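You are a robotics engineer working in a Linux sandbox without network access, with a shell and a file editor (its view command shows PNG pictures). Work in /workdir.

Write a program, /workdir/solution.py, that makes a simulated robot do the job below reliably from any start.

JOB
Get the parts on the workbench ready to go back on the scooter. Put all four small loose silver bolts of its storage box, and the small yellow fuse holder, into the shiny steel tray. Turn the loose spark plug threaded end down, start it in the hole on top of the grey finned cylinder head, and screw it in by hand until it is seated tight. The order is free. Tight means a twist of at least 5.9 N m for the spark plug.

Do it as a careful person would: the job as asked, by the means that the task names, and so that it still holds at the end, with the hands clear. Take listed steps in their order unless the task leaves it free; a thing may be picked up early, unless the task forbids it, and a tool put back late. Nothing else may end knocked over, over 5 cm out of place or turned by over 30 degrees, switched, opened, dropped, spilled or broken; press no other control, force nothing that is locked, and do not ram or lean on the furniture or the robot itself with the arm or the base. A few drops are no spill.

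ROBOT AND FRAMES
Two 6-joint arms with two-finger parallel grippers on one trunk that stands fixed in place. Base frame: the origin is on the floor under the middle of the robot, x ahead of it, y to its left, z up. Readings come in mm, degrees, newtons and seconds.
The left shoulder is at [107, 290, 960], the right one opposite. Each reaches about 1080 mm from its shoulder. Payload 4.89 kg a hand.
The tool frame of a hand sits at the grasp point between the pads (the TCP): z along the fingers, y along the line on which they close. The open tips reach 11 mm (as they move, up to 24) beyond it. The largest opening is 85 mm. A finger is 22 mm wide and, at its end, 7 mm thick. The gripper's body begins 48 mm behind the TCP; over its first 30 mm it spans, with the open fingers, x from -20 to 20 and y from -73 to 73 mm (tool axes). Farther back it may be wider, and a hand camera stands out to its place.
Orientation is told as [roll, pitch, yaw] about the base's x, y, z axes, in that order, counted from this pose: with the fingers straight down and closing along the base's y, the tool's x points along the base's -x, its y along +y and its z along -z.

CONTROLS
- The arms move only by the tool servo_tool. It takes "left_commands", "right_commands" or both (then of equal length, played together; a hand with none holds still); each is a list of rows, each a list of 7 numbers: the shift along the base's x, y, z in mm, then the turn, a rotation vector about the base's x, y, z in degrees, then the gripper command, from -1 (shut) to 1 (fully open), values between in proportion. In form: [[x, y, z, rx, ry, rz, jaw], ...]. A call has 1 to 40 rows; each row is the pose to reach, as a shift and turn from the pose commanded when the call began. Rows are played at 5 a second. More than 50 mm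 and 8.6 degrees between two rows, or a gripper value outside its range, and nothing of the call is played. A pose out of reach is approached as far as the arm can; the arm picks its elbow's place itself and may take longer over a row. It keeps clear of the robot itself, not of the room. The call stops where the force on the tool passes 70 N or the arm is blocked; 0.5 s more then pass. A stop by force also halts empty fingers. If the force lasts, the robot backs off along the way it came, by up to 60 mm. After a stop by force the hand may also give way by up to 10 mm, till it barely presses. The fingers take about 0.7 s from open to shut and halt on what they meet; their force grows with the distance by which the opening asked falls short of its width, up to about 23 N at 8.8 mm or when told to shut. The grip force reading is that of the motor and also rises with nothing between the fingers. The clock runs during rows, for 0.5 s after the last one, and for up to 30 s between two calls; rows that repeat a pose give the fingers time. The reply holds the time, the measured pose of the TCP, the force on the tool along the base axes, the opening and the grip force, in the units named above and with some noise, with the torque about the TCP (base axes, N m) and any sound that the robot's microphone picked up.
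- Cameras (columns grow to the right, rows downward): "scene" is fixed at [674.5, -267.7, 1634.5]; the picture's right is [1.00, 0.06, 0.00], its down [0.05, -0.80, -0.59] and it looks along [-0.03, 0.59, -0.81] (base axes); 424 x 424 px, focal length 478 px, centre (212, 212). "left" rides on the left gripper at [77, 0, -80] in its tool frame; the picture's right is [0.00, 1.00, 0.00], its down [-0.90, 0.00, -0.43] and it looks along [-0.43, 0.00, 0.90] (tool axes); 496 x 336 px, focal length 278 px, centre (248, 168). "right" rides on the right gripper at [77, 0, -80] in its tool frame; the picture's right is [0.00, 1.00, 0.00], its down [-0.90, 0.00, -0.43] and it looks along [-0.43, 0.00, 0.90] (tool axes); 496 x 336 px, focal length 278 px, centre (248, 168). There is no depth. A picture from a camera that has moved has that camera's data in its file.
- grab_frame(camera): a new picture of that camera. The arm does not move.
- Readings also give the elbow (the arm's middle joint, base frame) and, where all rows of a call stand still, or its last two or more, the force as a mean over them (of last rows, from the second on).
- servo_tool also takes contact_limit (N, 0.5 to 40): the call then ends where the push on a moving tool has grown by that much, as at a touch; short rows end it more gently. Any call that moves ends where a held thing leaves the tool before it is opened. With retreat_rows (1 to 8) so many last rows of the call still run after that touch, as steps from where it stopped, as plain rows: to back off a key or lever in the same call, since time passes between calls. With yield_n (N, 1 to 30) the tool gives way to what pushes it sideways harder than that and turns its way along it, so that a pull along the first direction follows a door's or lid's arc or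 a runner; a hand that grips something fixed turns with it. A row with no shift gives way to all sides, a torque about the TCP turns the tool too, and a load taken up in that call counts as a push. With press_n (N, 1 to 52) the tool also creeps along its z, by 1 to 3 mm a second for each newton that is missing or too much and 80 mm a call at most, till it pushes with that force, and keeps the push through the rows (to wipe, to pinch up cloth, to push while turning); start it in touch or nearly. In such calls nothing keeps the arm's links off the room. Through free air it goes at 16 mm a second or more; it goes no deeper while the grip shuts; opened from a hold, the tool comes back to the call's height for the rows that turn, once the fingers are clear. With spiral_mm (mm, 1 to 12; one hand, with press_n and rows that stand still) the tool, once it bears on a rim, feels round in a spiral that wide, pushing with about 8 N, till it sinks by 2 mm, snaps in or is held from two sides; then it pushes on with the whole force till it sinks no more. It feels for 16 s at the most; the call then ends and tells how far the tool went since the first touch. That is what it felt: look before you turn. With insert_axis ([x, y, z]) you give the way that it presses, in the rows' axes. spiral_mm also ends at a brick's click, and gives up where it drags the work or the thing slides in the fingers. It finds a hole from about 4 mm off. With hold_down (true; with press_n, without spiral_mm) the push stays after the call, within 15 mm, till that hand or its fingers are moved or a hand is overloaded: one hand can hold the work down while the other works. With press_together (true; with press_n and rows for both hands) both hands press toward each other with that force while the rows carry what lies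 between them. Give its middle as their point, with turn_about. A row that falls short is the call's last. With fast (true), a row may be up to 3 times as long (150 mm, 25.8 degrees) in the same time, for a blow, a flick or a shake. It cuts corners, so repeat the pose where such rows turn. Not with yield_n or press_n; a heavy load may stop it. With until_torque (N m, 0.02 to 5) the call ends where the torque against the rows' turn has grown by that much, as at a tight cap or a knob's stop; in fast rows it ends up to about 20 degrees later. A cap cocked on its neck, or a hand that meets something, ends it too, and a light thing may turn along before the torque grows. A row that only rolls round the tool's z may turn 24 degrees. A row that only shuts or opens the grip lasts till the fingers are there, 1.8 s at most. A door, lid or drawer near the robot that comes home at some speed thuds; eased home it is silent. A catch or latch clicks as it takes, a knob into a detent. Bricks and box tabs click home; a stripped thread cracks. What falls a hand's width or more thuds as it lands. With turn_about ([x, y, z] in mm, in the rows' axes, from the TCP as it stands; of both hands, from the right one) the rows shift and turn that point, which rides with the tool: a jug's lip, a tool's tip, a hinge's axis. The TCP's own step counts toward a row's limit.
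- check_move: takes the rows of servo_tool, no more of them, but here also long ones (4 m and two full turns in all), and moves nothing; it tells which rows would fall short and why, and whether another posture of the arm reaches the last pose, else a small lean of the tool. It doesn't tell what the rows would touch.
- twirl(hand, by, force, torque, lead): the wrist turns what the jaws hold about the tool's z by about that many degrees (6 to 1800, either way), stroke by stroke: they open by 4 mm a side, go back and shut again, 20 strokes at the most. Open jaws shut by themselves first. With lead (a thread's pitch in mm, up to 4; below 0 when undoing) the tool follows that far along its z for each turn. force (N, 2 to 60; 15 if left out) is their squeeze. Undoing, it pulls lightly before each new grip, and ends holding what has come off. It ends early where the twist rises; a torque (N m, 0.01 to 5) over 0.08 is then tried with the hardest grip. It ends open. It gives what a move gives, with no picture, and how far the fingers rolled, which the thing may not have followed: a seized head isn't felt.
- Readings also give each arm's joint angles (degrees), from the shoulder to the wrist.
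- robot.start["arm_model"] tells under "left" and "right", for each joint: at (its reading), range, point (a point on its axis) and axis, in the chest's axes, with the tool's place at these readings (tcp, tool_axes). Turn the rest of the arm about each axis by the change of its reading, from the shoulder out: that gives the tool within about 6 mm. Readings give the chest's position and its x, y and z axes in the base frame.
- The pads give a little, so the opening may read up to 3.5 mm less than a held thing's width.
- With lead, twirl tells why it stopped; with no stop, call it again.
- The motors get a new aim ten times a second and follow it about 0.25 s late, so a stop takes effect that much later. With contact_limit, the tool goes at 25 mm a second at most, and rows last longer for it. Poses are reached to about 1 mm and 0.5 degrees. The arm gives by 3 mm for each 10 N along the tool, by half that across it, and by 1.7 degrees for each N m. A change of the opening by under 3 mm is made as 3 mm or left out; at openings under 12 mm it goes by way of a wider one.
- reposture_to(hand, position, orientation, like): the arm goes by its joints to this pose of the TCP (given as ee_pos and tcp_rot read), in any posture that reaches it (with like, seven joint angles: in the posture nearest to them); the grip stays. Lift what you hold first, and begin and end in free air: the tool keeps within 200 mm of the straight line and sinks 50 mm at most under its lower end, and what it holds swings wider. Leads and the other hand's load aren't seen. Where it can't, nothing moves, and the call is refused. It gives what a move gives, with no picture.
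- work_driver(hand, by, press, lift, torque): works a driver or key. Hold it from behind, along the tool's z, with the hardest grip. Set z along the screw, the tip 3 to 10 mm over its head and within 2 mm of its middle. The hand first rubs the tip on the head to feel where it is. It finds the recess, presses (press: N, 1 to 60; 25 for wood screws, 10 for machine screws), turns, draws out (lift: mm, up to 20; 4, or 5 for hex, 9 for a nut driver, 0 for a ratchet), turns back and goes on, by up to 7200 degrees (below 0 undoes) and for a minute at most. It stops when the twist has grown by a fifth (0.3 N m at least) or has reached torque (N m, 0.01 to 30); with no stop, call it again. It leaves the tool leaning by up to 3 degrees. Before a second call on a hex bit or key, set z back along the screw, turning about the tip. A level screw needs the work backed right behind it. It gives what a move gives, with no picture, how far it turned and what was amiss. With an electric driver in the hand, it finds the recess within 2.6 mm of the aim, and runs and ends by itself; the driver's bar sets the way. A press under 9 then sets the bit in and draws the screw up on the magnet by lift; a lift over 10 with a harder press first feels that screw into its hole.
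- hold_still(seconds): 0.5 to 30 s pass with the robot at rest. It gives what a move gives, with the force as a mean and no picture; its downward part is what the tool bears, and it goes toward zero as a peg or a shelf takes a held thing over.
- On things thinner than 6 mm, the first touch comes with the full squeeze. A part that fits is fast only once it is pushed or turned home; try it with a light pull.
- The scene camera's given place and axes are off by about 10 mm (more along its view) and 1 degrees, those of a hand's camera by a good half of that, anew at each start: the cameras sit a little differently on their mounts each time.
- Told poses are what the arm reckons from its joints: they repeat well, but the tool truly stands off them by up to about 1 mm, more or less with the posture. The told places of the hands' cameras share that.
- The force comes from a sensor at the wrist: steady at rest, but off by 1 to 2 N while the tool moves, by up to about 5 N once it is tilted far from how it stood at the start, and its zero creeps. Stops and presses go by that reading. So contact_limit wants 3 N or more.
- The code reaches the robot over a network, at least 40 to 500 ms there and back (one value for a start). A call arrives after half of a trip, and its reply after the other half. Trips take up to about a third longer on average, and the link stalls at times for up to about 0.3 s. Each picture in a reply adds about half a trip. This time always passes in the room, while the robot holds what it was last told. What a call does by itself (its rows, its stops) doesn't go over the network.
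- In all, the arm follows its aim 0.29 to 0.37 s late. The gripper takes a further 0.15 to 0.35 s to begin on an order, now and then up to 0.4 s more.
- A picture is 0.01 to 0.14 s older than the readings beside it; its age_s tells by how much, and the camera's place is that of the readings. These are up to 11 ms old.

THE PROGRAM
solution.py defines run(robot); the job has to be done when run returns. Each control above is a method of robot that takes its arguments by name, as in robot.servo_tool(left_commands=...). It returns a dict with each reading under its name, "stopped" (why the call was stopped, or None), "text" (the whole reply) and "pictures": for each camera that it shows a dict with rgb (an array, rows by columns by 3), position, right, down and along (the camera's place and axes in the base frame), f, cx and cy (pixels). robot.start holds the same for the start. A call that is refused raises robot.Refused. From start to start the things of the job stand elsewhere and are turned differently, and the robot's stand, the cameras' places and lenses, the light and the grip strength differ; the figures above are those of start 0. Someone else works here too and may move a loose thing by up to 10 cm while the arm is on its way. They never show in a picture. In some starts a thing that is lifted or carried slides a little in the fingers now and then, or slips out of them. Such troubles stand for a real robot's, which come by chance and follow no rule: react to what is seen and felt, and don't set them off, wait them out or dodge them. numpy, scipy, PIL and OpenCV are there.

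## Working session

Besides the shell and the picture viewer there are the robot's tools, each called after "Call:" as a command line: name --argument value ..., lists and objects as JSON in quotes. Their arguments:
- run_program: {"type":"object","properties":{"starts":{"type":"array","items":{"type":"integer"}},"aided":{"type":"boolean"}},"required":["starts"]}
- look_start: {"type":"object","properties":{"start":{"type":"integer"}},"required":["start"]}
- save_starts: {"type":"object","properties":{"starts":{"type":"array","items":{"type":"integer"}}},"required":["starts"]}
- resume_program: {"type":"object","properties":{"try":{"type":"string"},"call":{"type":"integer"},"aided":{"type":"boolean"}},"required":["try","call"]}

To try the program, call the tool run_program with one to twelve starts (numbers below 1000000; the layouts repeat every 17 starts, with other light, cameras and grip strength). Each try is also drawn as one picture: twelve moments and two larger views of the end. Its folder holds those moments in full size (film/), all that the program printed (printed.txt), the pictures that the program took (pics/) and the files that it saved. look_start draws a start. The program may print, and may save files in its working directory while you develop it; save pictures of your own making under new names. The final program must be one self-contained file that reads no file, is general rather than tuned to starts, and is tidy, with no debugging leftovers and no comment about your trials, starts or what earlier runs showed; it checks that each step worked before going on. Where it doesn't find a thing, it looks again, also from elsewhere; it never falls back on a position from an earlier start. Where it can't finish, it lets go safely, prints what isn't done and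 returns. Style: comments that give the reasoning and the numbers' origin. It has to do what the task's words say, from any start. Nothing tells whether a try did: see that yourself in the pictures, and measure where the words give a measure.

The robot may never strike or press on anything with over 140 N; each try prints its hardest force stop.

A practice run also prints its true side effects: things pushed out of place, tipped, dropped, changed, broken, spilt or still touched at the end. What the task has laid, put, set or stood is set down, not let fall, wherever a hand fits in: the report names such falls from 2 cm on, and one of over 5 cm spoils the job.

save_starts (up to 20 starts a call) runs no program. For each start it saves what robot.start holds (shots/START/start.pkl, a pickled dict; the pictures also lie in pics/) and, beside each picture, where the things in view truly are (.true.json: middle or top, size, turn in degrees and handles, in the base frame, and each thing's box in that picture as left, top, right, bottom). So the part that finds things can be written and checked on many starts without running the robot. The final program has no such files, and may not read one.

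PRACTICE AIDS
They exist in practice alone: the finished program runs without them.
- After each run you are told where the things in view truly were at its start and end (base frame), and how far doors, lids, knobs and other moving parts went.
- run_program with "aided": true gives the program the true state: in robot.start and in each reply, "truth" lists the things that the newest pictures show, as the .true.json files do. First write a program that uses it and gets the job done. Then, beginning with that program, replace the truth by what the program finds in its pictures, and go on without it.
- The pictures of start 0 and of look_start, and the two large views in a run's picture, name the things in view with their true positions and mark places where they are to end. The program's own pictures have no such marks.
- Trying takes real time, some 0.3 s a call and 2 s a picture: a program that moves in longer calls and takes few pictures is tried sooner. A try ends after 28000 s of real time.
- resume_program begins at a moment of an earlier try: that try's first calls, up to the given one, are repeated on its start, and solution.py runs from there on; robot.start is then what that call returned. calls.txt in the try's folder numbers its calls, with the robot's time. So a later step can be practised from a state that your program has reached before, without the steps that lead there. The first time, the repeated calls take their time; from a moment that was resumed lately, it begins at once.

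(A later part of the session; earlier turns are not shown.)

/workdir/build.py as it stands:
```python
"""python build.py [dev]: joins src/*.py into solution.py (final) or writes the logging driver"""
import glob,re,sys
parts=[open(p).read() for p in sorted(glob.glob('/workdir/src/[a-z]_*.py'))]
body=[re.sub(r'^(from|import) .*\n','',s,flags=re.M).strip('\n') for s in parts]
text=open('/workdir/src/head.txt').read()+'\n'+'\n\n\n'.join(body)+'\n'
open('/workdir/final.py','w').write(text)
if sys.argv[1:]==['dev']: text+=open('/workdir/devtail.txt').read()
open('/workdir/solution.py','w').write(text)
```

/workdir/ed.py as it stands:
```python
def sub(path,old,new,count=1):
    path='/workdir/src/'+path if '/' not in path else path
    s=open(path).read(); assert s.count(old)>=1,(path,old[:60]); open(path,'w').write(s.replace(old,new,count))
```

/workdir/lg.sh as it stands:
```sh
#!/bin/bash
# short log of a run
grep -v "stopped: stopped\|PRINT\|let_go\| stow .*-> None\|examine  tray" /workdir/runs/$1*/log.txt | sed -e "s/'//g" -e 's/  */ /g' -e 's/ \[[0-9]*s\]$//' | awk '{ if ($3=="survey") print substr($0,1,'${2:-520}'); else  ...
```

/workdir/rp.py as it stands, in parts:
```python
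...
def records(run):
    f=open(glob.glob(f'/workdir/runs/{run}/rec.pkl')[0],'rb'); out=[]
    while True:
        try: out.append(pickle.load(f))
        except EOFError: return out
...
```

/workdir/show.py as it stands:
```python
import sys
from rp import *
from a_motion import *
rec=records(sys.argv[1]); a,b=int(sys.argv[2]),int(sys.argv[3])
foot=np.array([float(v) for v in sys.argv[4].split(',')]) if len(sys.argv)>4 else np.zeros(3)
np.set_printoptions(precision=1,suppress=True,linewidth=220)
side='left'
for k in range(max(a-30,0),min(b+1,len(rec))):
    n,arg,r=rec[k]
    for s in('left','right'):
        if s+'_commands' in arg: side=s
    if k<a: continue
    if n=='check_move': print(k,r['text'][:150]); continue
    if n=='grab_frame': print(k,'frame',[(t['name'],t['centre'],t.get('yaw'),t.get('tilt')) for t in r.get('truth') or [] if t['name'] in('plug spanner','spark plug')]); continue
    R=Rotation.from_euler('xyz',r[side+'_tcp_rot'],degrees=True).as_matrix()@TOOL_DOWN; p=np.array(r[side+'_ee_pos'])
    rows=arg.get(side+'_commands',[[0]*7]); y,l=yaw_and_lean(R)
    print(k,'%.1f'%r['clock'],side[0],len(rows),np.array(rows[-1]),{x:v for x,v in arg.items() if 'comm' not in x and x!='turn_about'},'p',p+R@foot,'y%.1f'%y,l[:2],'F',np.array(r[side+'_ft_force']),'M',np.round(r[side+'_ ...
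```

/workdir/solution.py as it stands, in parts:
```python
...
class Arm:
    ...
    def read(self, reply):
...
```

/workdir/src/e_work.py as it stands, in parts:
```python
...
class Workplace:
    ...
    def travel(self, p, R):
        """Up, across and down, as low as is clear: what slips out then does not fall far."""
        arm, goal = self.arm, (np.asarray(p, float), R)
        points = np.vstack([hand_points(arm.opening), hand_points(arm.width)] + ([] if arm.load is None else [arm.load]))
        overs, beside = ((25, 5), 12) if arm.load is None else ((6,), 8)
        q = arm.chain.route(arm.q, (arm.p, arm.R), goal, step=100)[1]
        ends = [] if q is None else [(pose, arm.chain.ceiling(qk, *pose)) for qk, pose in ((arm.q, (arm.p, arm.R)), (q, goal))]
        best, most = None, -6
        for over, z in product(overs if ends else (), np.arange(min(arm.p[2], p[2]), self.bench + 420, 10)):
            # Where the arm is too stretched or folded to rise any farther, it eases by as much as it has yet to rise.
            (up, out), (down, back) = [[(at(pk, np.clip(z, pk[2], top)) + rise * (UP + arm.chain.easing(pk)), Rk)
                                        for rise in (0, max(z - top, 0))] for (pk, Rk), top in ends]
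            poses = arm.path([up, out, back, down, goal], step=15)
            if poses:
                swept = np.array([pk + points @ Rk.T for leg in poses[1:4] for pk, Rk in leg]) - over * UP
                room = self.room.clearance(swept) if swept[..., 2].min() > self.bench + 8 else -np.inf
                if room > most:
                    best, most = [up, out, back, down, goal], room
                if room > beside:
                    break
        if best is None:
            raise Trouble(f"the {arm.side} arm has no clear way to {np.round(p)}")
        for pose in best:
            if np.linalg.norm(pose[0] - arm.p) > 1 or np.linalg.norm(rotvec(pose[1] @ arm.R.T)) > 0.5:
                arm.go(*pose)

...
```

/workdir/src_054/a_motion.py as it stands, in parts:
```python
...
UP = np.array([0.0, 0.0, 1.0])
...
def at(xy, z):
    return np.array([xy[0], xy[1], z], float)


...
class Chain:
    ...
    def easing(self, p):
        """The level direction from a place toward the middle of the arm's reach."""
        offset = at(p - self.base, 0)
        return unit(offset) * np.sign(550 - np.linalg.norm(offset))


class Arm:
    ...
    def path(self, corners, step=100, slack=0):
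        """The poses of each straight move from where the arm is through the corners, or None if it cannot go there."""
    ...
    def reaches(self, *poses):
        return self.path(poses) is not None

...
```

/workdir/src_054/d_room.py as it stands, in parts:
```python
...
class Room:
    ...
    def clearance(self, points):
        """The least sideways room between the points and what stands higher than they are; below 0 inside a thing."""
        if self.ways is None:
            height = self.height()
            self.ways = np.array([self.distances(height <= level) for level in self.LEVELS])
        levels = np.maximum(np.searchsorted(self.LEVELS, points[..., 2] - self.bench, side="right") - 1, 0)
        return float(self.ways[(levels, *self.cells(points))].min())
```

```bash
cd /workdir; cat > /tmp/e2.py <<'EOF'
import sys; sys.path.insert(0,'/workdir')
from ed import sub
sub('e_work.py','''            # Where the arm is too stretched or folded to rise any farther, it eases by as much as it has yet to rise.
            (up, out), (down, back) = [[(at(pk, np.clip(z, pk[2], top)) + rise * (UP + arm.chain.easing(pk)), Rk)
                                        for rise in (0, max(z - top, 0))] for (pk, Rk), top in ends]
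            poses = arm.path([up, out, back, down, goal], step=15)
            if poses:
                swept = np.array([pk + points @ Rk.T for leg in poses[1:4] for pk, Rk in leg]) - over * UP
                room = self.room.clearance(swept) if swept[..., 2].min() > self.bench + 8 else -np.inf
                if room > most:
                    best, most = [up, out, back, down, goal], room
''','''            # Where the arm is too stretched or folded to rise any farther, it eases by as much as it has yet to rise.
            (up, out), (down, back) = [[(at(pk, np.clip(z, pk[2], top)) + rise * (UP + arm.chain.easing(pk)), Rk)
                                        for rise in (0, max(z - top, 0))] for (pk, Rk), top in ends]
            corners = [up, out, back, down, goal]
            if not arm.reaches(*corners):                       # if that is no help, it rises on its way across
                corners = [up, down, goal]
            poses = arm.path(corners, step=15)
            if poses:
                swept = np.array([pk + points @ Rk.T for leg in poses[1:-1] for pk, Rk in leg]) - over * UP
                room = self.room.clearance(swept) if swept[..., 2].min() > self.bench + 8 else -np.inf
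                if room > most:
                    best, most = corners, room
''')
EOF
python /tmp/e2.py; timeout 570 python t_tip2.py 0
```

```text
049_start83 15 left off 20 q5 25 hold [84.  0. 61.] [89.  3. 51.] out: mouth max 181 tilt 15 turn 99 back: max 176 q5 25 shift [-0. 15.  0.]
049_start84 16 left off 0 q5 24 hold [84.  0. 61.] [89.  3. 51.] out: mouth max 180 tilt 14 turn 77 back: max 176 q5 24 shift [-0. 15.  0.]
049_start85 0 left off 0 q5 24 hold [84. -0. 61.] [89.  3. 51.] out: mouth max 181 tilt 15 turn 78 back: max 176 q5 24 shift [ 4. 15. -0.]
049_start86 1 left off 0 q5 28 hold [84.  0. 61.] [89.  3. 51.] out: mouth max 180 tilt 9 turn 61 back: max 176 q5 26 shift [-0. 15.  0.]
049_start87 2 left off 0 q5 25 hold [84.  0. 61.] [89.  3. 51.] out: mouth max 180 tilt 6 turn 49 back: max 176 q5 24 shift [-0. 15.  0.]
049_start88 3 left off 0 q5 24 hold [84.  0. 61.] [89.  3. 51.] out: mouth max 180 tilt 8 turn 55 back: max 176 q5 24 shift [-0. 15.  0.]
049_start89 4 left off 0 q5 25 hold [84.  0. 61.] [89.  3. 51.] out: mouth max 183 tilt 22 turn 97 back: max 176 q5 25 shift [-0. 15.  0.]
049_start90 5 left off 0 q5 31 hold [84.  0. 61.] [89.  3. 51.] out: mouth max 190 tilt 26 turn 104 back: max 186 q5 31 shift [-0. 15.  0.]
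049_start91 6 left off 0 q5 35 hold [84.  0. 61.] [89.  3. 51.] out: mouth max 190 tilt 21 turn 93 back: max 186 q5 33 shift [-0. 15.  0.]
049_start92 7 left off 0 q5 27 hold [84.  0. 61.] [89.  3. 51.] out: mouth max 180 tilt 8 turn 57 back: max 176 q5 26 shift [-0. 15.  0.]
049_start93 8 left off 0 q5 24 hold [84.  0. 61.] [89.  3. 51.] out: mouth max 180 tilt 6 turn 49 back: max 176 q5 24 shift [-0. 15.  0.]
050_start95 10 left off 0 q5 24 hold [84.  0. 61.] [89.  3. 51.] out: mouth max 180 tilt 9 turn 61 back: max 176 q5 24 shift [-0. 15.  0.]
050_start96 11 left off 0 q5 24 hold [84.  0. 61.] [89.  3. 51.] out: mouth max 180 tilt 7 turn 52 back: max 176 q5 24 shift [-0. 15.  0.]
050_start97 12 left off 0 q5 24 hold [84. -0. 61.] [89.  3. 51.] out: mouth max 180 tilt 15 turn 78 back: max 176 q5 25 shift [ 4. 15. -0.]
050_start98 13 left off 0 q5 24 hold [84.  0. 61.] [89.  3. 51.] out: mouth max 180 tilt 5 turn 44 back: max 176 q5 24 shift [-0. 15.  0.]
050_start99 14 left off 20 q5 24 hold [84.  0. 61.] [89.  3. 51.] out: mouth max 180 tilt 6 turn 71 back: max 186 q5 29 shift [-0. 15.  0.]
```

```bash
cd /workdir; python build.py dev; python -c "import ast;ast.parse(open('solution.py').read())"
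```

```text
(no output)
```

Call:
run_program --starts '[409,414]' --aided true

```text
start 409: the program ran to its end; ended at 2034 s after 1089 calls; force stops 0; side effects: plug spanner was pushed out of place; plug spanner was dropped, not set down; picture: runs/055_start409/film.png
truly, at the start (base frame, mm): box bolt middle [450.0, -107.0, 807.0], turned -93.0 degrees; parts tray middle [550.0, -20.0, 812.0], turned -90.0 degrees; box bolt middle [420.0, -27.0, 807.0], turned -96.0 degrees; box bolt middle [331.0, 251.0, 811.0], turned 37.0 degrees; box bolt middle [356.0, 1.0, 811.0], turned -106.0 degrees; fuse holder middle [517.0, 269.0, 806.0], turned 89.0 degrees; cylinder head middle [750.0, 70.0, 849.0], turned -90.0 degrees; drive case cover middle [650.0, 319.0, 813.0], turned -90.0 degrees; scooter battery middle [770.0, -150.0, 850.0], turned -15.0 degrees; 8 mm T-wrench middle [665.0, -202.0, 806.0], turned 0.0 degrees; spark plug middle [516.0, 130.0, 808.0], turned -90.0 degrees; plug spanner middle [840.0, 357.0, 811.0], turned 0.0 degrees
truly, at the end (base frame, mm): box bolt middle [566.0, -64.0, 811.0], turned 89.0 degrees; parts tray middle [550.0, -20.0, 812.0], turned -90.0 degrees; box bolt middle [533.0, -62.0, 811.0], turned -90.0 degrees; box bolt middle [564.0, -21.0, 815.0], turned 71.0 degrees; box bolt middle [567.0, 21.0, 815.0], turned -164.0 degrees; fuse holder middle [531.0, 2.0, 810.0], turned 90.0 degrees; cylinder head middle [750.0, 70.0, 849.0], turned -90.0 degrees
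truly, parts that move: left bench drawer slides from 0 (shut) to 340 (open) mm: 0 at the start, 0 to 0 on the way, 0 at the end; right bench drawer slides from 0 (shut) to 340 (open) mm: 0 at the start, 0 to 0 on the way, 0 at the end
Over the plug, it slipped out of the left hand at [ 741.   60. 1055.]
Trouble: the left arm has no clear way to [ 864.  132. 1054.]
Trouble: the left arm has no clear way to [ 873.   28. 1054.]
Trouble: the left arm has no clear way to [ 873.   28. 1054.]
Trouble: the left arm has no clear way to [ 873.   28. 1054.]
Trouble: the left arm has no clear way to [ 873.   28. 1054.]
Not done: the plug is not tight

start 414: the program ran to its end; ended at 906 s after 512 calls; force stops 0; side effects: none; picture: runs/055_start414/film.png
truly, at the start (base frame, mm): box bolt middle [350.0, -7.0, 807.0], turned -93.0 degrees; parts tray middle [472.0, 115.0, 812.0], turned -9.0 degrees; box bolt middle [320.0, 73.0, 807.0], turned -96.0 degrees; box bolt middle [301.0, 116.0, 811.0], turned 21.0 degrees; box bolt middle [230.0, 236.0, 811.0], turned 61.0 degrees; fuse holder middle [254.0, 153.0, 806.0], turned -66.0 degrees; cylinder head middle [650.0, 170.0, 849.0], turned -90.0 degrees; drive case cover middle [550.0, 419.0, 813.0], turned -90.0 degrees; scooter battery middle [670.0, -50.0, 850.0], turned -15.0 degrees; spark plug middle [416.0, 230.0, 808.0], turned -90.0 degrees; 8 mm T-wrench middle [565.0, -102.0, 806.0], turned 0.0 degrees; plug spanner middle [740.0, 457.0, 811.0], turned 0.0 degrees
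truly, at the end (base frame, mm): box bolt middle [511.0, 93.0, 811.0], turned 172.0 degrees; parts tray middle [472.0, 115.0, 812.0], turned -9.0 degrees; box bolt middle [514.0, 128.0, 811.0], turned 81.0 degrees; box bolt middle [432.0, 138.0, 815.0], turned 158.0 degrees; box bolt middle [472.0, 128.0, 815.0], turned -52.0 degrees; fuse holder middle [449.0, 103.0, 810.0], turned -9.0 degrees; cylinder head middle [650.0, 170.0, 849.0], turned -90.0 degrees; drive case cover middle [550.0, 419.0, 813.0], turned -90.0 degrees
truly, parts that move: left bench drawer slides from 0 (shut) to 340 (open) mm: 0 at the start, 0 to 0 on the way, 0 at the end
The plug is tight with 7.8 N m; the last degrees were turned with the plug spanner.
The job is done.
```

```bash
cd /workdir; ./lg.sh 055_start409 | sed -n '/run_down/,$p' | head -60; echo; ./lg.sh 055_start414 | sed -n '/run_down/,/lay_spanner/p'
```

```text
 556.2 #260 run_down [750. 70.4 897.9] -> ([749.8 69.9 897.9],98.5)
 572.1 #270 examine spanner F(1.22 [840. 357.5 810.9] 90) -> F(1.17 [839. 357.5 810.9] 90)
 592.9 #282 pick Opt(0.0 left 24 [832.7 331.5 831.5] yaw -88 lean [14.5 28.1]) (9,15) -> None
 603.9 #287 stand_on_bench Hold([91.6 0. 40.1] [84.5 -0. 60.4]) [842.7 471.9 909.5] -> Hold([91.6 0. 40.1] [87.1 0. 61.6])
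 608.3 #290 raise_spanner Hold([91.6 0. 40.1] [84.5 -0. 60.4]) -> Hold([91.6 0. 40.1] [91.4 2.9 51.8])
 626.1 #299 heard: thud
 627.5 #300 fit_socket Hold([91.6 0. 40.1] [91.4 2.9 51.8]) [749.8 69.9 897.9] 98.5 -> 8.0
 670.7 #324 lever [749.8 69.9 897.9] 8.0 -> (0.0,-50.7)
 711.0 #347 lever [749.8 69.9 897.9] -50.7 -> (0.0,-109.3)
 751.1 #370 lever [749.8 69.9 897.9] -109.3 -> (-0.0,-168.2)
 751.1 #370 pull_spanner Hold([91.6 0. 40.1] [91.4 2.9 51.8]) [749.8 69.9 897.9] -168.2 !! Trouble the left arm has no clear way to [ 864. 132. 1054.]
 861.6 #441 survey 799.9260619941895 [(head, F(1.00 [750.5 70. 897.9] 0)), (seated plug, F(1.00 [749.8 69.9 897.9] 0)), (standing spanner, F(1.00 [749.8 69.9 897.9] 0)), (tray, F(0.94 [550. -21. 824.9] 90)), (fuse, F(1.01 [517. 252.5 809.9] 89)), (bolt, F(0.90 [ 450.6 -107.7 808.9] 88)), (bolt, F(0.90 [420.4 -27.8 808.9] 90)), (bolt, F(0.87 [356.5 2.1 808.9] None)), (bolt, F(0.80 [331.3 252.3 808.9] None))]
 935.1 #464 lever [749.8 69.9 897.9] -168.2 -> (-0.0,-213.1)
 969.8 #487 lever [749.8 69.9 897.9] -213.1 -> (0.0,-215.2)
1003.7 #510 lever [749.8 69.9 897.9] -215.2 -> (-0.0,-215.4)
1003.7 #510 pull_spanner Hold([91.6 0. 40.1] [91.4 2.9 51.8]) [749.8 69.9 897.9] -215.4 !! Trouble the left arm has no clear way to [ 873. 28. 1054.]
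1122.7 #582 survey 799.9260619941895 [(head, F(1.00 [750.5 70. 897.9] 0)), (seated plug, F(1.00 [749.8 69.9 897.9] 0)), (standing spanner, F(1.00 [749.8 69.9 897.9] 0)), (tray, F(0.83 [550. -21.5 824.9] 90)), (fuse, F(1.01 [517. 251.5 809.9] 89)), (bolt, F(0.90 [ 449.7 -107.8 808.9] 89)), (bolt, F(0.87 [354.9 -1.3 808.9] None)), (bolt, F(0.90 [420.4 -29.2 808.9] 91)), (bolt, F(0.77 [333.9 252.9 808.9] None))]
1194.6 #606 lever [749.8 69.9 897.9] -215.4 -> (-0.0,-215.4)
1227.4 #628 lever [749.8 69.9 897.9] -215.4 -> (-0.0,-215.4)
1260.1 #650 lever [749.8 69.9 897.9] -215.4 -> (-0.0,-215.5)
1260.1 #650 pull_spanner Hold([91.6 0. 40.1] [91.4 2.9 51.8]) [749.8 69.9 897.9] -215.5 !! Trouble the left arm has no clear way to [ 873. 28. 1054.]
1377.0 #722 survey 799.9260619941895 [(head, F(1.00 [750.5 70. 897.9] 0)), (seated plug, F(1.00 [749.8 69.9 897.9] 0)), (standing spanner, F(1.00 [749.8 69.9 897.9] 0)), (tray, F(0.97 [550. -21. 824.9] 91)), (fuse, F(1.02 [517. 252.5 809.9] 89)), (bolt, F(0.90 [ 450.8 -108.8 808.9] 90)), (bolt, F(0.90 [420.8 -27.8 808.9] 90)), (bolt, F(0.87 [355.5 1.6 808.9] None)), (bolt, F(0.77 [332.8 250.8 808.9] None))]
1451.3 #747 lever [749.8 69.9 897.9] -215.5 -> (-0.0,-215.5)
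1485.3 #769 lever [749.8 69.9 897.9] -215.5 -> (-0.0,-215.5)
1520.0 #793 lever [749.8 69.9 897.9] -215.5 -> (-0.0,-215.5)
1520.0 #793 pull_spanner Hold([91.6 0. 40.1] [91.4 2.9 51.8]) [749.8 69.9 897.9] -215.5 !! Trouble the left arm has no clear way to [ 873. 28. 1054.]
1634.0 #863 survey 799.9260619941895 [(head, F(1.00 [750.5 70. 897.9] 0)), (seated plug, F(1.00 [749.8 69.9 897.9] 0)), (standing spanner, F(1.00 [749.8 69.9 897.9] 0)), (tray, F(0.89 [550. -21. 824.9] 90)), (fuse, F(0.98 [517.5 251.5 809.9] 89)), (bolt, F(0.88 [ 449.3 -107.1 808.9] 89)), (bolt, F(0.90 [420.7 -28.6 808.9] 87)), (bolt, F(0.87 [356.2 -1.6 808.9] None)), (bolt, F(0.77 [331.1 252.7 808.9] None))]
1705.8 #887 lever [749.8 69.9 897.9] -215.5 -> (-0.0,-215.5)
1738.2 #909 lever [749.8 69.9 897.9] -215.5 -> (-0.0,-215.5)
1770.7 #931 lever [749.8 69.9 897.9] -215.5 -> (-0.0,-215.5)
1770.7 #931 pull_spanner Hold([91.6 0. 40.1] [91.4 2.9 51.8]) [749.8 69.9 897.9] -215.5 !! Trouble the left arm has no clear way to [ 873. 28. 1054.]
1789.9 #943 examine fuse F(0.98 [517.5 251.5 809.9] 89) -> F(1.04 [517. 254.5 809.9] 89)
1802.4 #951 pick Opt(0.4 left 38 [516.9 248.5 826. ] yaw -91 lean [0. 0.]) (4,25) -> None
1818.3 #961 lower [531.6 -18.9 830.4] 6 -> True
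1853.5 #979 examine bolt F(0.90 [420.7 -28.6 808.9] 87) -> F(1.00 [420.5 -28.3 808.9] 88)
1865.8 #987 pick Opt(0.2 right 36 [420.5 -28.3 826. ] yaw 88 lean [0. 0.]) (4,25) -> None
1881.4 #997 lower [531.8 -63.7 830.2] 6 -> True
1896.7 #1006 examine bolt F(0.88 [ 449.3 -107.1 808.9] 89) -> F(1.00 [ 450.4 -108.3 808.9] 92)
1908.5 #1014 pick Opt(0.3 right 36 [ 450.4 -108.3 826. ] yaw 92 lean [0. 0.]) (4,25) -> None
1923.9 #1024 lower [567.9 -62.5 829.5] 6 -> True
1941.0 #1033 examine bolt F(0.87 [356.2 -1.6 808.9] None) -> F(1.00 [357.9 2.5 808.9] 59)
1954.3 #1042 pick Opt(0.0 right 36 [357.9 2.5 826. ] yaw 59 lean [0. 0.]) (4,25) -> None
1970.1 #1053 lower [569.2 20. 830. ] 6 -> True
1993.4 #1066 examine bolt F(0.77 [331.1 252.7 808.9] None) -> F(1.00 [333.9 248.5 808.9] None)
2004.5 #1073 pick Opt(0.0 left 36 [333.9 248.5 826. ] yaw -32 lean [0. 0.]) (4,25) -> None
2019.0 #1083 lower [567.5 -21.9 829.8] 6 -> True
2026.2 #1088 tidy_up -> ()
2033.8 #1089 END

 538.6 #286 run_down [650. 170.3 898.4] -> ([649.9 169.7 898.4],99.5)
 546.5 #294 examine spanner F(1.20 [740.5 456.5 811.4] 90) -> F(1.13 [739.5 456.5 811.4] 90)
 570.9 #307 pick Opt(0.0 left 24 [733.2 430.5 832. ] yaw -88 lean [14.5 28.1]) (9,15) -> None
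 581.1 #312 stand_on_bench Hold([91.5 -0.2 40.3] [84.1 -0. 60.4]) [734.6 572.7 909.7] -> Hold([91.5 -0.2 40.3] [85.8 -0. 61.2])
 584.8 #315 raise_spanner Hold([91.5 -0.2 40.3] [84.1 -0. 60.4]) -> Hold([91.5 -0.2 40.3] [90.1 2.9 51.5])
 608.7 #328 fit_socket Hold([91.5 -0.2 40.3] [90.1 2.9 51.5]) [649.9 169.7 898.4] 99.5 -> 9.6
 640.1 #347 lever [649.9 169.7 898.4] 9.6 -> (7.8,-6.1)
 658.7 #355 pull_spanner Hold([91.5 -0.2 40.3] [90.1 2.9 51.5]) [649.9 169.7 898.4] -6.1 -> None
 673.7 #362 stand_on_bench Hold([91.5 -0.2 40.3] [90.1 2.9 51.5]) [722.4 550.9 911.6] -> Hold([91.5 -0.2 40.3] [91.5 2.9 52.1])
 687.6 #370 lower [721.6 436.2 830.6] -> True
 687.6 #370 lay_spanner Hold([91.5 -0.2 40.3] [90.1 2.9 51.5]) F(1.20 [740.5 456.5 811.4] 90) -> None
```

View /workdir/runs/055_start409/film.png

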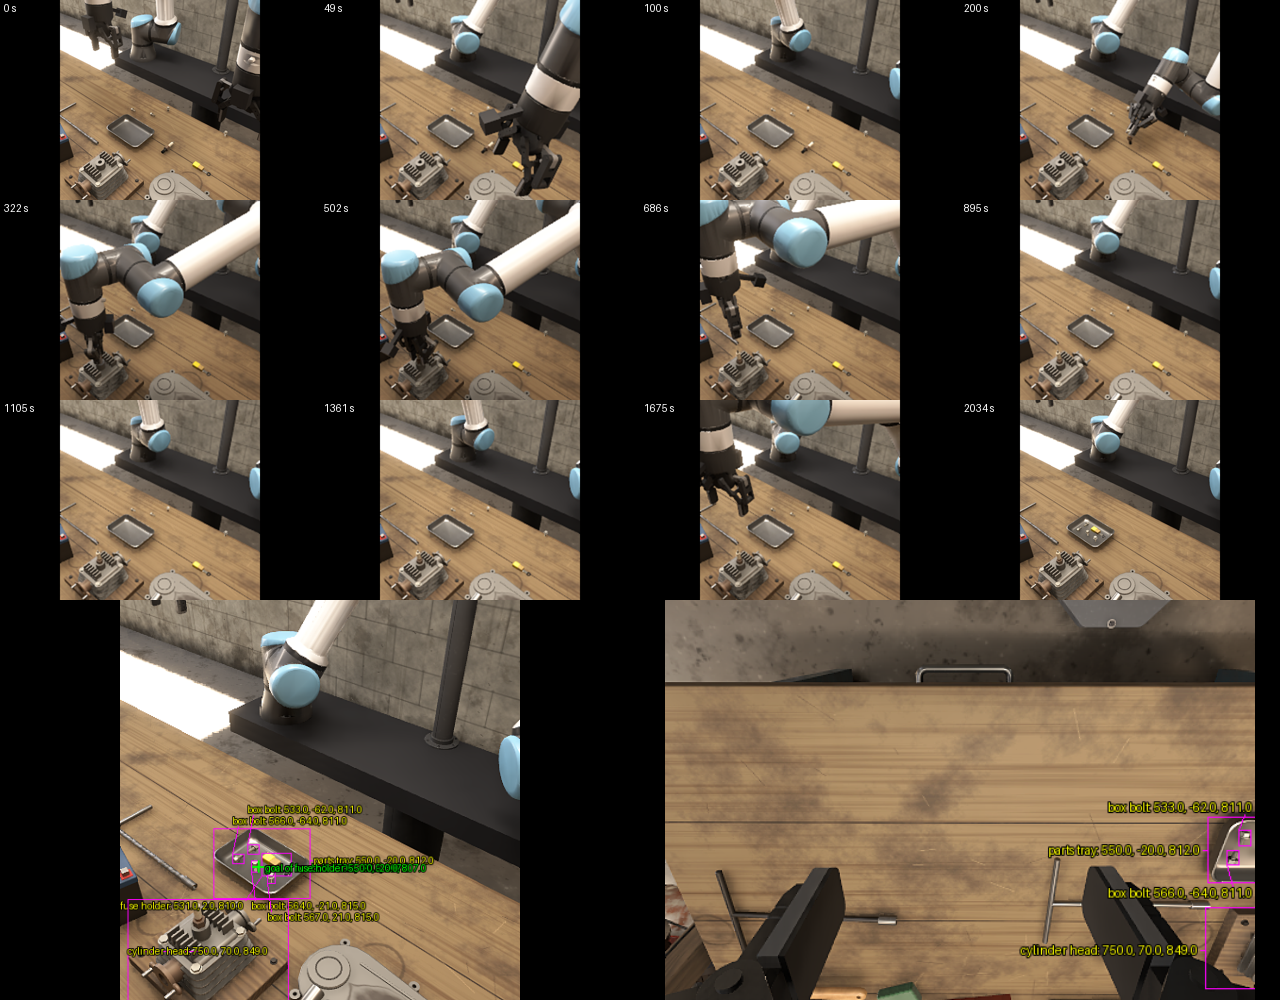

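```bash
cd /workdir; python show.py 055_start409 276 302; python - <<'EOF'
from rp import *
rec=records('055_start409')
for k in range(295,301): print(k,rec[k][2]['text'][:900],'\n')
for k in range(300,442):
    for t in rec[k][2].get('truth') or []:
        if t['name']=='plug spanner': print(k,t['centre'],t['yaw'],t['tilt']); break
EOF
```

```text
276 583.7 l 1 [-0.  -0.2  0.6  0.   0.1 -0.  -0.4] {} p [832.6 331.8 859.8] y-87.9 [14.4 28.5] F [-4.7  0.5 -0.1] M [-0.08, -0.54, -0.3] w 23.5 
277 586.2 l 8 [  0.1  -0.3 -28.3  -0.5  -0.2   0.   -0.4] {'contact_limit': 4} p [832.5 331.3 831.3] y-87.8 [14.2 27.8] F [-4.1  0.5  0.3] M [-0.11, -0.44, -0.23] w 23.5 
278 587.6 l 1 [ 0.   0.   0.   0.   0.   0.  -0.6] {} p [832.5 331.3 831.3] y-87.8 [14.2 27.7] F [-4.1  0.8  0. ] M [-0.12, -0.46, -0.25] w 14.7 
279 589.1 l 3 [ 0.8  1.3 -1.9  0.4 -0.3 -0.1 -0.6] {'contact_limit': 4} p [833.5 332.  829.3] y-87.7 [14.6 28.1] F [-4.3  0.6  1. ] M [-0.14, -0.43, -0.27] w 14.7 
280 590.6 l 1 [ 0.  0.  0.  0.  0.  0. -1.] {} p [833.6 331.9 829.5] y-87.8 [14.7 28.1] F [-3.2  0.9  1.6] M [-0.18, -0.4, -0.25] w 11.5 
281 591.8 l 1 [ 0.   0.   3.  -0.   0.2 -0.  -1. ] {} p [833.7 332.1 831.5] y-87.8 [14.5 28.1] F [-3.5  0.2 -2.4] M [-0.1, -0.36, -0.22] w 11.5 
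282 592.9 l 1 [ 9.  15.6  0.   0.   0.   0.  -1. ] {} p [841.8 348.2 832.1] y-87.8 [14.5 28.1] F [-4.1 -0.5 -2.1] M [-0.05, -0.43, -0.24] w 11.5 
283 every row is in reach
284 599.4 l 25 [  0.9 123.7  77.4 -94.4   0.7  -0.   -1. ] {} p [843.3 471.6 909. ] y-75.8 [ 16.6 -64.3] F [ 1.9 -2.2 -3. ] M [0.2, 0.06, -0.15] w 11.5 
285 601.4 l 8 [ -0.6   0.3 -14.5  -0.1   0.3   0.3  -1. ] {'contact_limit': 4} p [843.3 472.1 903.6] y-75.0 [ 17.1 -64.3] F [ 2.2 -2.6  0.5] M [0.14, 0.02, -0.1] w 11.5 STOP
286 602.8 l 1 [0 0 0 0 0 0 0] {'seconds': 0.5} p [843.3 472.1 903.6] y-75.1 [ 17.  -64.3] F [ 1.7 -2.6  0.2] M [0.16, -0.02, -0.01] w 11.5 
287 603.9 l 1 [ 0.   0.   1.5  0.1 -0.  -0.2 -1. ] {} p [843.2 471.8 904.4] y-75.0 [ 16.9 -64.2] F [ 2.1 -2.3 -2.8] M [0.22, 0.07, -0.15] w 11.5 
288 605.4 l 1 [ 0.   0.   0.   0.   0.   0.  -0.5] {} p [843.3 472.  904.6] y-75.3 [ 16.8 -64.1] F [ 2.  -2.2  0.1] M [0.14, 0.07, -0.16] w 19.9 
289 606.6 l 1 [ -0.1 -11.    0.   -0.1  -0.   -0.1  -0.5] {} p [842.7 461.2 905.2] y-75.4 [ 16.7 -64.2] F [ 2.3 -2.1 -0.6] M [0.05, 0.08, -0.22] w 19.9 
290 608.3 l 1 [ 0.  0.  0.  0.  0.  0. -1.] {} p [843.  461.  905.2] y-75.4 [ 16.9 -64.1] F [ 2.8 -1.5 -0.7] M [0.02, -0.03, -0.13] w 11.5 
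291 every row is in reach
292 611.6 l 3 [  0.   0. 130.   0.   0.   0.  -1.] {} p [ 843.1  461.3 1034.4] y-75.3 [ 16.8 -64. ] F [ 1.5 -2.6 -4.2] M [0.04, 0.0, -0.09] w 11.5 
293 617.5 l 25 [-102.1 -398.4   50.8   -0.1   -0.2   99.    -1. ] {} p [ 739.5   64.7 1085.3] y22.6 [60.1 27.4] F [-9.9  6.9 -2. ] M [0.73, 0.46, -0.27] w 12.8 
294 618.7 l 1 [  1.5  -1.8 -12.9  -1.5  -1.   -0.   -1. ] {} p [ 740.6   63.  1077. ] y23.8 [61.5 27.3] F [-8.9  6.8  8. ] M [0.82, 0.42, -0.13] w 13.7 
295 620.0 l 1 [ 0.4 -0.1 -4.6 -0.5  0.8 -0.2 -1. ] {} p [ 740.3   62.2 1076.7] y24.0 [61.5 26.7] F [-7.5  5.9 15.6] M [0.94, 0.09, -0.1] w 14.1 
296 621.2 l 1 [ 0.7  0.7 -4.3  0.2  0.8 -0.  -1. ] {} p [ 741.5   63.  1074.7] y23.9 [61.2 26.6] F [-6.9  6.3 21.3] M [0.84, -0.03, -0.26] w 14.1 
297 622.5 l 2 [-0.5 -0.1 -2.3  0.2  0.4  0.  -1. ] {} p [ 740.8   62.4 1072.7] y23.7 [61.  26.5] F [-7.3  5.7 21.3] M [0.79, 0.08, -0.21] w 13.7 
298 624.4 l 26 [  0.2   0.5 -76.3   0.1   0.2   0.2  -1. ] {'contact_limit': 4} p [ 740.9   60.1 1054.8] y23.8 [60.5 25.4] F [-5.3 -0.3  0.8] M [-0.08, -0.19, -0.21] w 0.0 STOP
299 626.1 l 1 [ 0.   0.   0.   0.   0.   0.  -0.1] {} p [ 740.8   60.1 1054.8] y23.7 [60.5 25.3] F [-5.2 -0.6  1.1] M [-0.08, -0.14, -0.17] w 39.9 
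300 627.5 l 2 [-58.8 -24.6  29.   -0.   -0.    0.   -0.1] {} p [ 682.1   35.7 1083.2] y23.8 [60.5 25.4] F [-5.1  0.2  0.6] M [-0.11, -0.17, -0.24] w 39.9 
301 every row is in reach
302 630.1 l 1 [ 0.  0. 30.  0.  0. -0.  1.] {} p [ 682.3   35.7 1113.5] y23.8 [60.6 25.4] F [-5.4 -0.2  0.4] M [-0.06, -0.22, -0.23] w 85.3 
295 clock: 620.0
left_ee_pos: [740.3, 62.2, 1076.7]
left_tcp_rot: [-1.3, -67.0, 24.9]
left_ft_force: [-7.5, 5.9, 15.6]
left_moment: [0.94, 0.09, -0.1]
left_grip_width: 14.1
left_grip_force: 36.0
left_joint angles: [31.3, 36.1, 0.0, 86.7, 176.4, 138.8, 29.6]
left_elbow: [269.9, 284.1, 1303.1]
right_ee_pos: [349.5, -480.2, 1150.3]
right_tcp_rot: [0.1, 0.3, -0.1]
right_ft_force: [-0.1, -0.6, 1.0]
right_moment: [0.09, -0.03, 0.02]
right_grip_width: 85.3
right_grip_force: 0.0
right_joint angles: [-38.5, -31.2, 0.0, 111.0, 79.5, 90.2, -38.4]
right_elbow: [-108.1, -278.0, 1324.2]
left joints allow a turn about the tool's z of: [200.0, -140.0]
chest position: [-0.3, 0.1, 959.9]
chest axes: [[1.0, 0.0, 0.0004], [0.0, 1.0, -0.0001], [-0.0004, 0.0001, 1.0]] 

296 clock: 621.2
left_ee_pos: [741.5, 63.0, 1074.7]
left_tcp_rot: [-0.9, -66.7, 24.5]
left_ft_force: [-6.9, 6.3, 21.3]
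left_moment: [0.84, -0.03, -0.26]
left_grip_width: 14.1
left_grip_force: 36.5
left_joint angles: [31.2, 36.2, 0.0, 86.7, 176.2, 138.5, 29.6]
left_elbow: [271.1, 283.9, 1302.9]
right_ee_pos: [349.4, -480.2, 1150.3]
right_tcp_rot: [0.1, 0.3, -0.1]
right_ft_force: [0.3, -0.6, 0.5]
right_moment: [0.08, 0.02, 0.02]
right_grip_width: 85.3
right_grip_force: 0.0
right_joint angles: [-38.5, -31.2, 0.0, 111.0, 79.5, 90.2, -38.4]
right_elbow: [-108.1, -278.0, 1324.2]
left joints allow a turn about the tool's z of: [200.0, -140.0]
chest position: [-0.3, 0.1, 959.9]
chest axes: [[1.0, 0.0, 0.0005], [0.0, 1.0, -0.0001], [-0.0005, 0.0001, 1.0]] 

297 clock: 622.5
left_ee_pos: [740.8, 62.4, 1072.7]
left_tcp_rot: [-0.5, -66.5, 24.0]
left_ft_force: [-7.3, 5.7, 21.3]
left_moment: [0.79, 0.08, -0.21]
left_grip_width: 13.7
left_grip_force: 37.1
left_joint angles: [31.2, 36.2, 0.0, 86.8, 176.0, 138.4, 29.6]
left_elbow: [271.1, 283.9, 1302.9]
right_ee_pos: [349.4, -480.2, 1150.3]
right_tcp_rot: [0.1, 0.3, -0.1]
right_ft_force: [0.0, -0.4, 1.0]
right_moment: [0.06, -0.01, 0.01]
right_grip_width: 85.3
right_grip_force: 0.0
right_joint angles: [-38.5, -31.2, 0.0, 111.0, 79.5, 90.2, -38.4]
right_elbow: [-108.1, -278.0, 1324.2]
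left joints allow a turn about the tool's z of: [200.0, -140.0]
chest position: [-0.4, 0.1, 959.9]
chest axes: [[1.0, 0.0, 0.0006], [0.0, 1.0, -0.0001], [-0.0006, 0.0001, 1.0]] 

298 clock: 624.4
left_ee_pos: [740.9, 60.1, 1054.8]
left_tcp_rot: [-2.3, -65.6, 25.3]
left_ft_force: [-5.3, -0.3, 0.8]
left_moment: [-0.08, -0.19, -0.21]
left_grip_width: 0.0
left_grip_force: 29.2
left_joint angles: [31.1, 37.0, 0.0, 87.8, 177.2, 137.4, 30.6]
left_elbow: [274.9, 281.9, 1299.1]
right_ee_pos: [350.2, -480.2, 1150.0]
right_tcp_rot: [0.1, 0.4, -0.1]
right_ft_force: [0.0, -0.3, 0.8]
right_moment: [0.04, -0.03, 0.03]
right_grip_width: 85.3
right_grip_force: 0.0
right_joint angles: [-38.5, -31.2, 0.0, 111.0, 79.5, 90.2, -38.4]
right_elbow: [-108.1, -278.0, 1324.2]
left joints allow a turn about the tool's z of: [200.0, -140.0]
chest position: [0.3, 0.0, 959.9]
chest axes: [[1.0, 0.0, -0.0002], [0.0, 1.0, 0.0], [0.0002, 0.0, 1.0]]
stopped in row 5 (left hand): the held thing left the tool; the commanded pose is now the measured one 

299 clock: 626.1
left_ee_pos: [740.8, 60.1, 1054.8]
left_tcp_rot: [-2.3, -65.5, 25.2]
left_ft_force: [-5.2, -0.6, 1.1]
left_mean force: [-5.39, -0.46, 0.74]
left_moment: [-0.08, -0.14, -0.17]
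left_grip_width: 39.9
left_grip_force: 0.0
left_joint angles: [31.1, 37.0, 0.0, 87.8, 177.1, 137.3, 30.6]
left_elbow: [274.9, 281.9, 1299.1]
right_ee_pos: [349.9, -480.3, 1150.1]
right_tcp_rot: [0.1, 0.4, -0.1]
right_ft_force: [0.0, -0.2, 0.6]
right_mean force: [-0.14, -0.26, 0.55]
right_moment: [0.04, -0.01, 0.02]
right_grip_width: 85.3
right_grip_force: 0.2
right_joint angles: [-38.5, -31.2, 0.0, 111.0, 79.5, 90.2, -38.4]
right_elbow: [-108.1, -278.0, 1324.2]
left joints allow a turn about the tool's z of: [200.0, -140.0]
chest position: [0.1, 0.0, 959.9]
chest axes: [[1.0, 0.0, 0.0], [0.0, 1.0, 0.0], [0.0, 0.0, 1.0]]
heard: thud 

300 clock: 627.5
left_ee_pos: [682.1, 35.7, 1083.2]
left_tcp_rot: [-2.3, -65.6, 25.3]
left_ft_force: [-5.1, 0.2, 0.6]
left_moment: [-0.11, -0.17, -0.24]
left_grip_width: 39.9
left_grip_force: 0.2
left_joint angles: [36.0, 31.4, 0.0, 91.9, 172.2, 141.1, 35.2]
left_elbow: [235.0, 284.0, 1322.7]
right_ee_pos: [350.1, -480.3, 1150.0]
right_tcp_rot: [0.1, 0.4, -0.1]
right_ft_force: [0.1, 0.1, 0.3]
right_moment: [-0.01, 0.0, 0.01]
right_grip_width: 85.3
right_grip_force: 0.1
right_joint angles: [-38.5, -31.2, 0.0, 111.0, 79.5, 90.2, -38.4]
right_elbow: [-108.1, -278.0, 1324.2]
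left joints allow a turn about the tool's z of: [210.0, -140.0]
chest position: [0.2, 0.0, 959.9]
chest axes: [[1.0, 0.0, -0.0001], [0.0, 1.0, 0.0], [0.0001, 0.0, 1.0]] 

300 [766.0, 238.0, 821.0] 91.0 102
301 [766.0, 238.0, 821.0] 91.0 102
302 [766.0, 238.0, 821.0] 91.0 102
303 [766.0, 238.0, 821.0] 91.0 102
304 [766.0, 238.0, 821.0] 91.0 102
305 [766.0, 238.0, 821.0] 91.0 102
306 [766.0, 238.0, 821.0] 91.0 102
307 [766.0, 238.0, 821.0] 91.0 102
308 [766.0, 238.0, 821.0] 91.0 102
309 [766.0, 238.0, 821.0] 91.0 102
310 [766.0, 238.0, 821.0] 91.0 102
311 [766.0, 238.0, 821.0] 91.0 102
312 [766.0, 238.0, 821.0] 91.0 102
313 [766.0, 238.0, 821.0] 91.0 102
314 [766.0, 238.0, 821.0] 91.0 102
315 [766.0, 238.0, 821.0] 91.0 102
316 [766.0, 238.0, 821.0] 91.0 102
317 [766.0, 238.0, 821.0] 91.0 102
318 [766.0, 238.0, 821.0] 91.0 102
319 [766.0, 238.0, 821.0] 91.0 102
320 [766.0, 238.0, 821.0] 91.0 102
321 [766.0, 238.0, 821.0] 91.0 102
322 [766.0, 238.0, 821.0] 91.0 102
323 [766.0, 238.0, 821.0] 91.0 102
324 [766.0, 238.0, 821.0] 91.0 102
325 [766.0, 238.0, 821.0] 91.0 102
326 [766.0, 238.0, 821.0] 91.0 102
327 [766.0, 238.0, 821.0] 91.0 102
328 [766.0, 238.0, 821.0] 91.0 102
329 [766.0, 238.0, 821.0] 91.0 102
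330 [766.0, 238.0, 821.0] 91.0 102
331 [766.0, 238.0, 821.0] 91.0 102
332 [766.0, 238.0, 821.0] 91.0 102
333 [766.0, 238.0, 821.0] 91.0 102
334 [766.0, 238.0, 821.0] 91.0 102
335 [766.0, 238.0, 821.0] 91.0 102
336 [766.0, 238.0, 821.0] 91.0 102
337 [766.0, 238.0, 821.0] 91.0 102
338 [766.0, 238.0, 821.0] 91.0 102
339 [766.0, 238.0, 821.0] 91.0 102
340 [766.0, 238.0, 821.0] 91.0 102
341 [766.0, 238.0, 821.0] 91.0 102
342 [766.0, 238.0, 821.0] 91.0 102
343 [766.0, 238.0, 821.0] 91.0 102
344 [766.0, 238.0, 821.0] 91.0 102
345 [766.0, 238.0, 821.0] 91.0 102
346 [766.0, 238.0, 821.0] 91.0 102
347 [766.0, 238.0, 821.0] 91.0 102
348 [766.0, 238.0, 821.0] 91.0 102
349 [766.0, 238.0, 821.0] 91.0 102
350 [766.0, 238.0, 821.0] 91.0 102
351 [766.0, 238.0, 821.0] 91.0 102
352 [766.0, 238.0, 821.0] 91.0 102
353 [766.0, 238.0, 821.0] 91.0 102
354 [766.0, 238.0, 821.0] 91.0 102
355 [766.0, 238.0, 821.0] 91.0 102
356 [766.0, 238.0, 821.0] 91.0 102
357 [766.0, 238.0, 821.0] 91.0 102
358 [766.0, 238.0, 821.0] 91.0 102
359 [766.0, 238.0, 821.0] 91.0 102
360 [766.0, 238.0, 821.0] 91.0 102
361 [766.0, 238.0, 821.0] 91.0 102
362 [766.0, 238.0, 821.0] 91.0 102
363 [766.0, 238.0, 821.0] 91.0 102
364 [766.0, 238.0, 821.0] 91.0 102
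365 [766.0, 238.0, 821.0] 91.0 102
366 [766.0, 238.0, 821.0] 91.0 102
367 [766.0, 238.0, 821.0] 91.0 102
368 [766.0, 238.0, 821.0] 91.0 102
369 [766.0, 238.0, 821.0] 91.0 102
370 [766.0, 238.0, 821.0] 91.0 102
371 [766.0, 238.0, 821.0] 91.0 102
382 [766.0, 238.0, 821.0] 91.0 102
383 [766.0, 238.0, 821.0] 91.0 102
384 [766.0, 238.0, 821.0] 91.0 102
385 [766.0, 238.0, 821.0] 91.0 102
386 [766.0, 238.0, 821.0] 91.0 102
387 [766.0, 238.0, 821.0] 91.0 102
388 [766.0, 238.0, 821.0] 91.0 102
389 [766.0, 238.0, 821.0] 91.0 102
390 [766.0, 238.0, 821.0] 91.0 102
391 [766.0, 238.0, 821.0] 91.0 102
392 [766.0, 238.0, 821.0] 91.0 102
393 [766.0, 238.0, 821.0] 91.0 102
394 [766.0, 238.0, 821.0] 91.0 102
395 [766.0, 238.0, 821.0] 91.0 102
396 [766.0, 238.0, 821.0] 91.0 102
397 [766.0, 238.0, 821.0] 91.0 102
398 [766.0, 238.0, 821.0] 91.0 102
399 [766.0, 238.0, 821.0] 91.0 102
400 [766.0, 238.0, 821.0] 91.0 102
401 [766.0, 238.0, 821.0] 91.0 102
402 [766.0, 238.0, 821.0] 91.0 102
403 [766.0, 238.0, 821.0] 91.0 102
404 [766.0, 238.0, 821.0] 91.0 102
405 [766.0, 238.0, 821.0] 91.0 102
```

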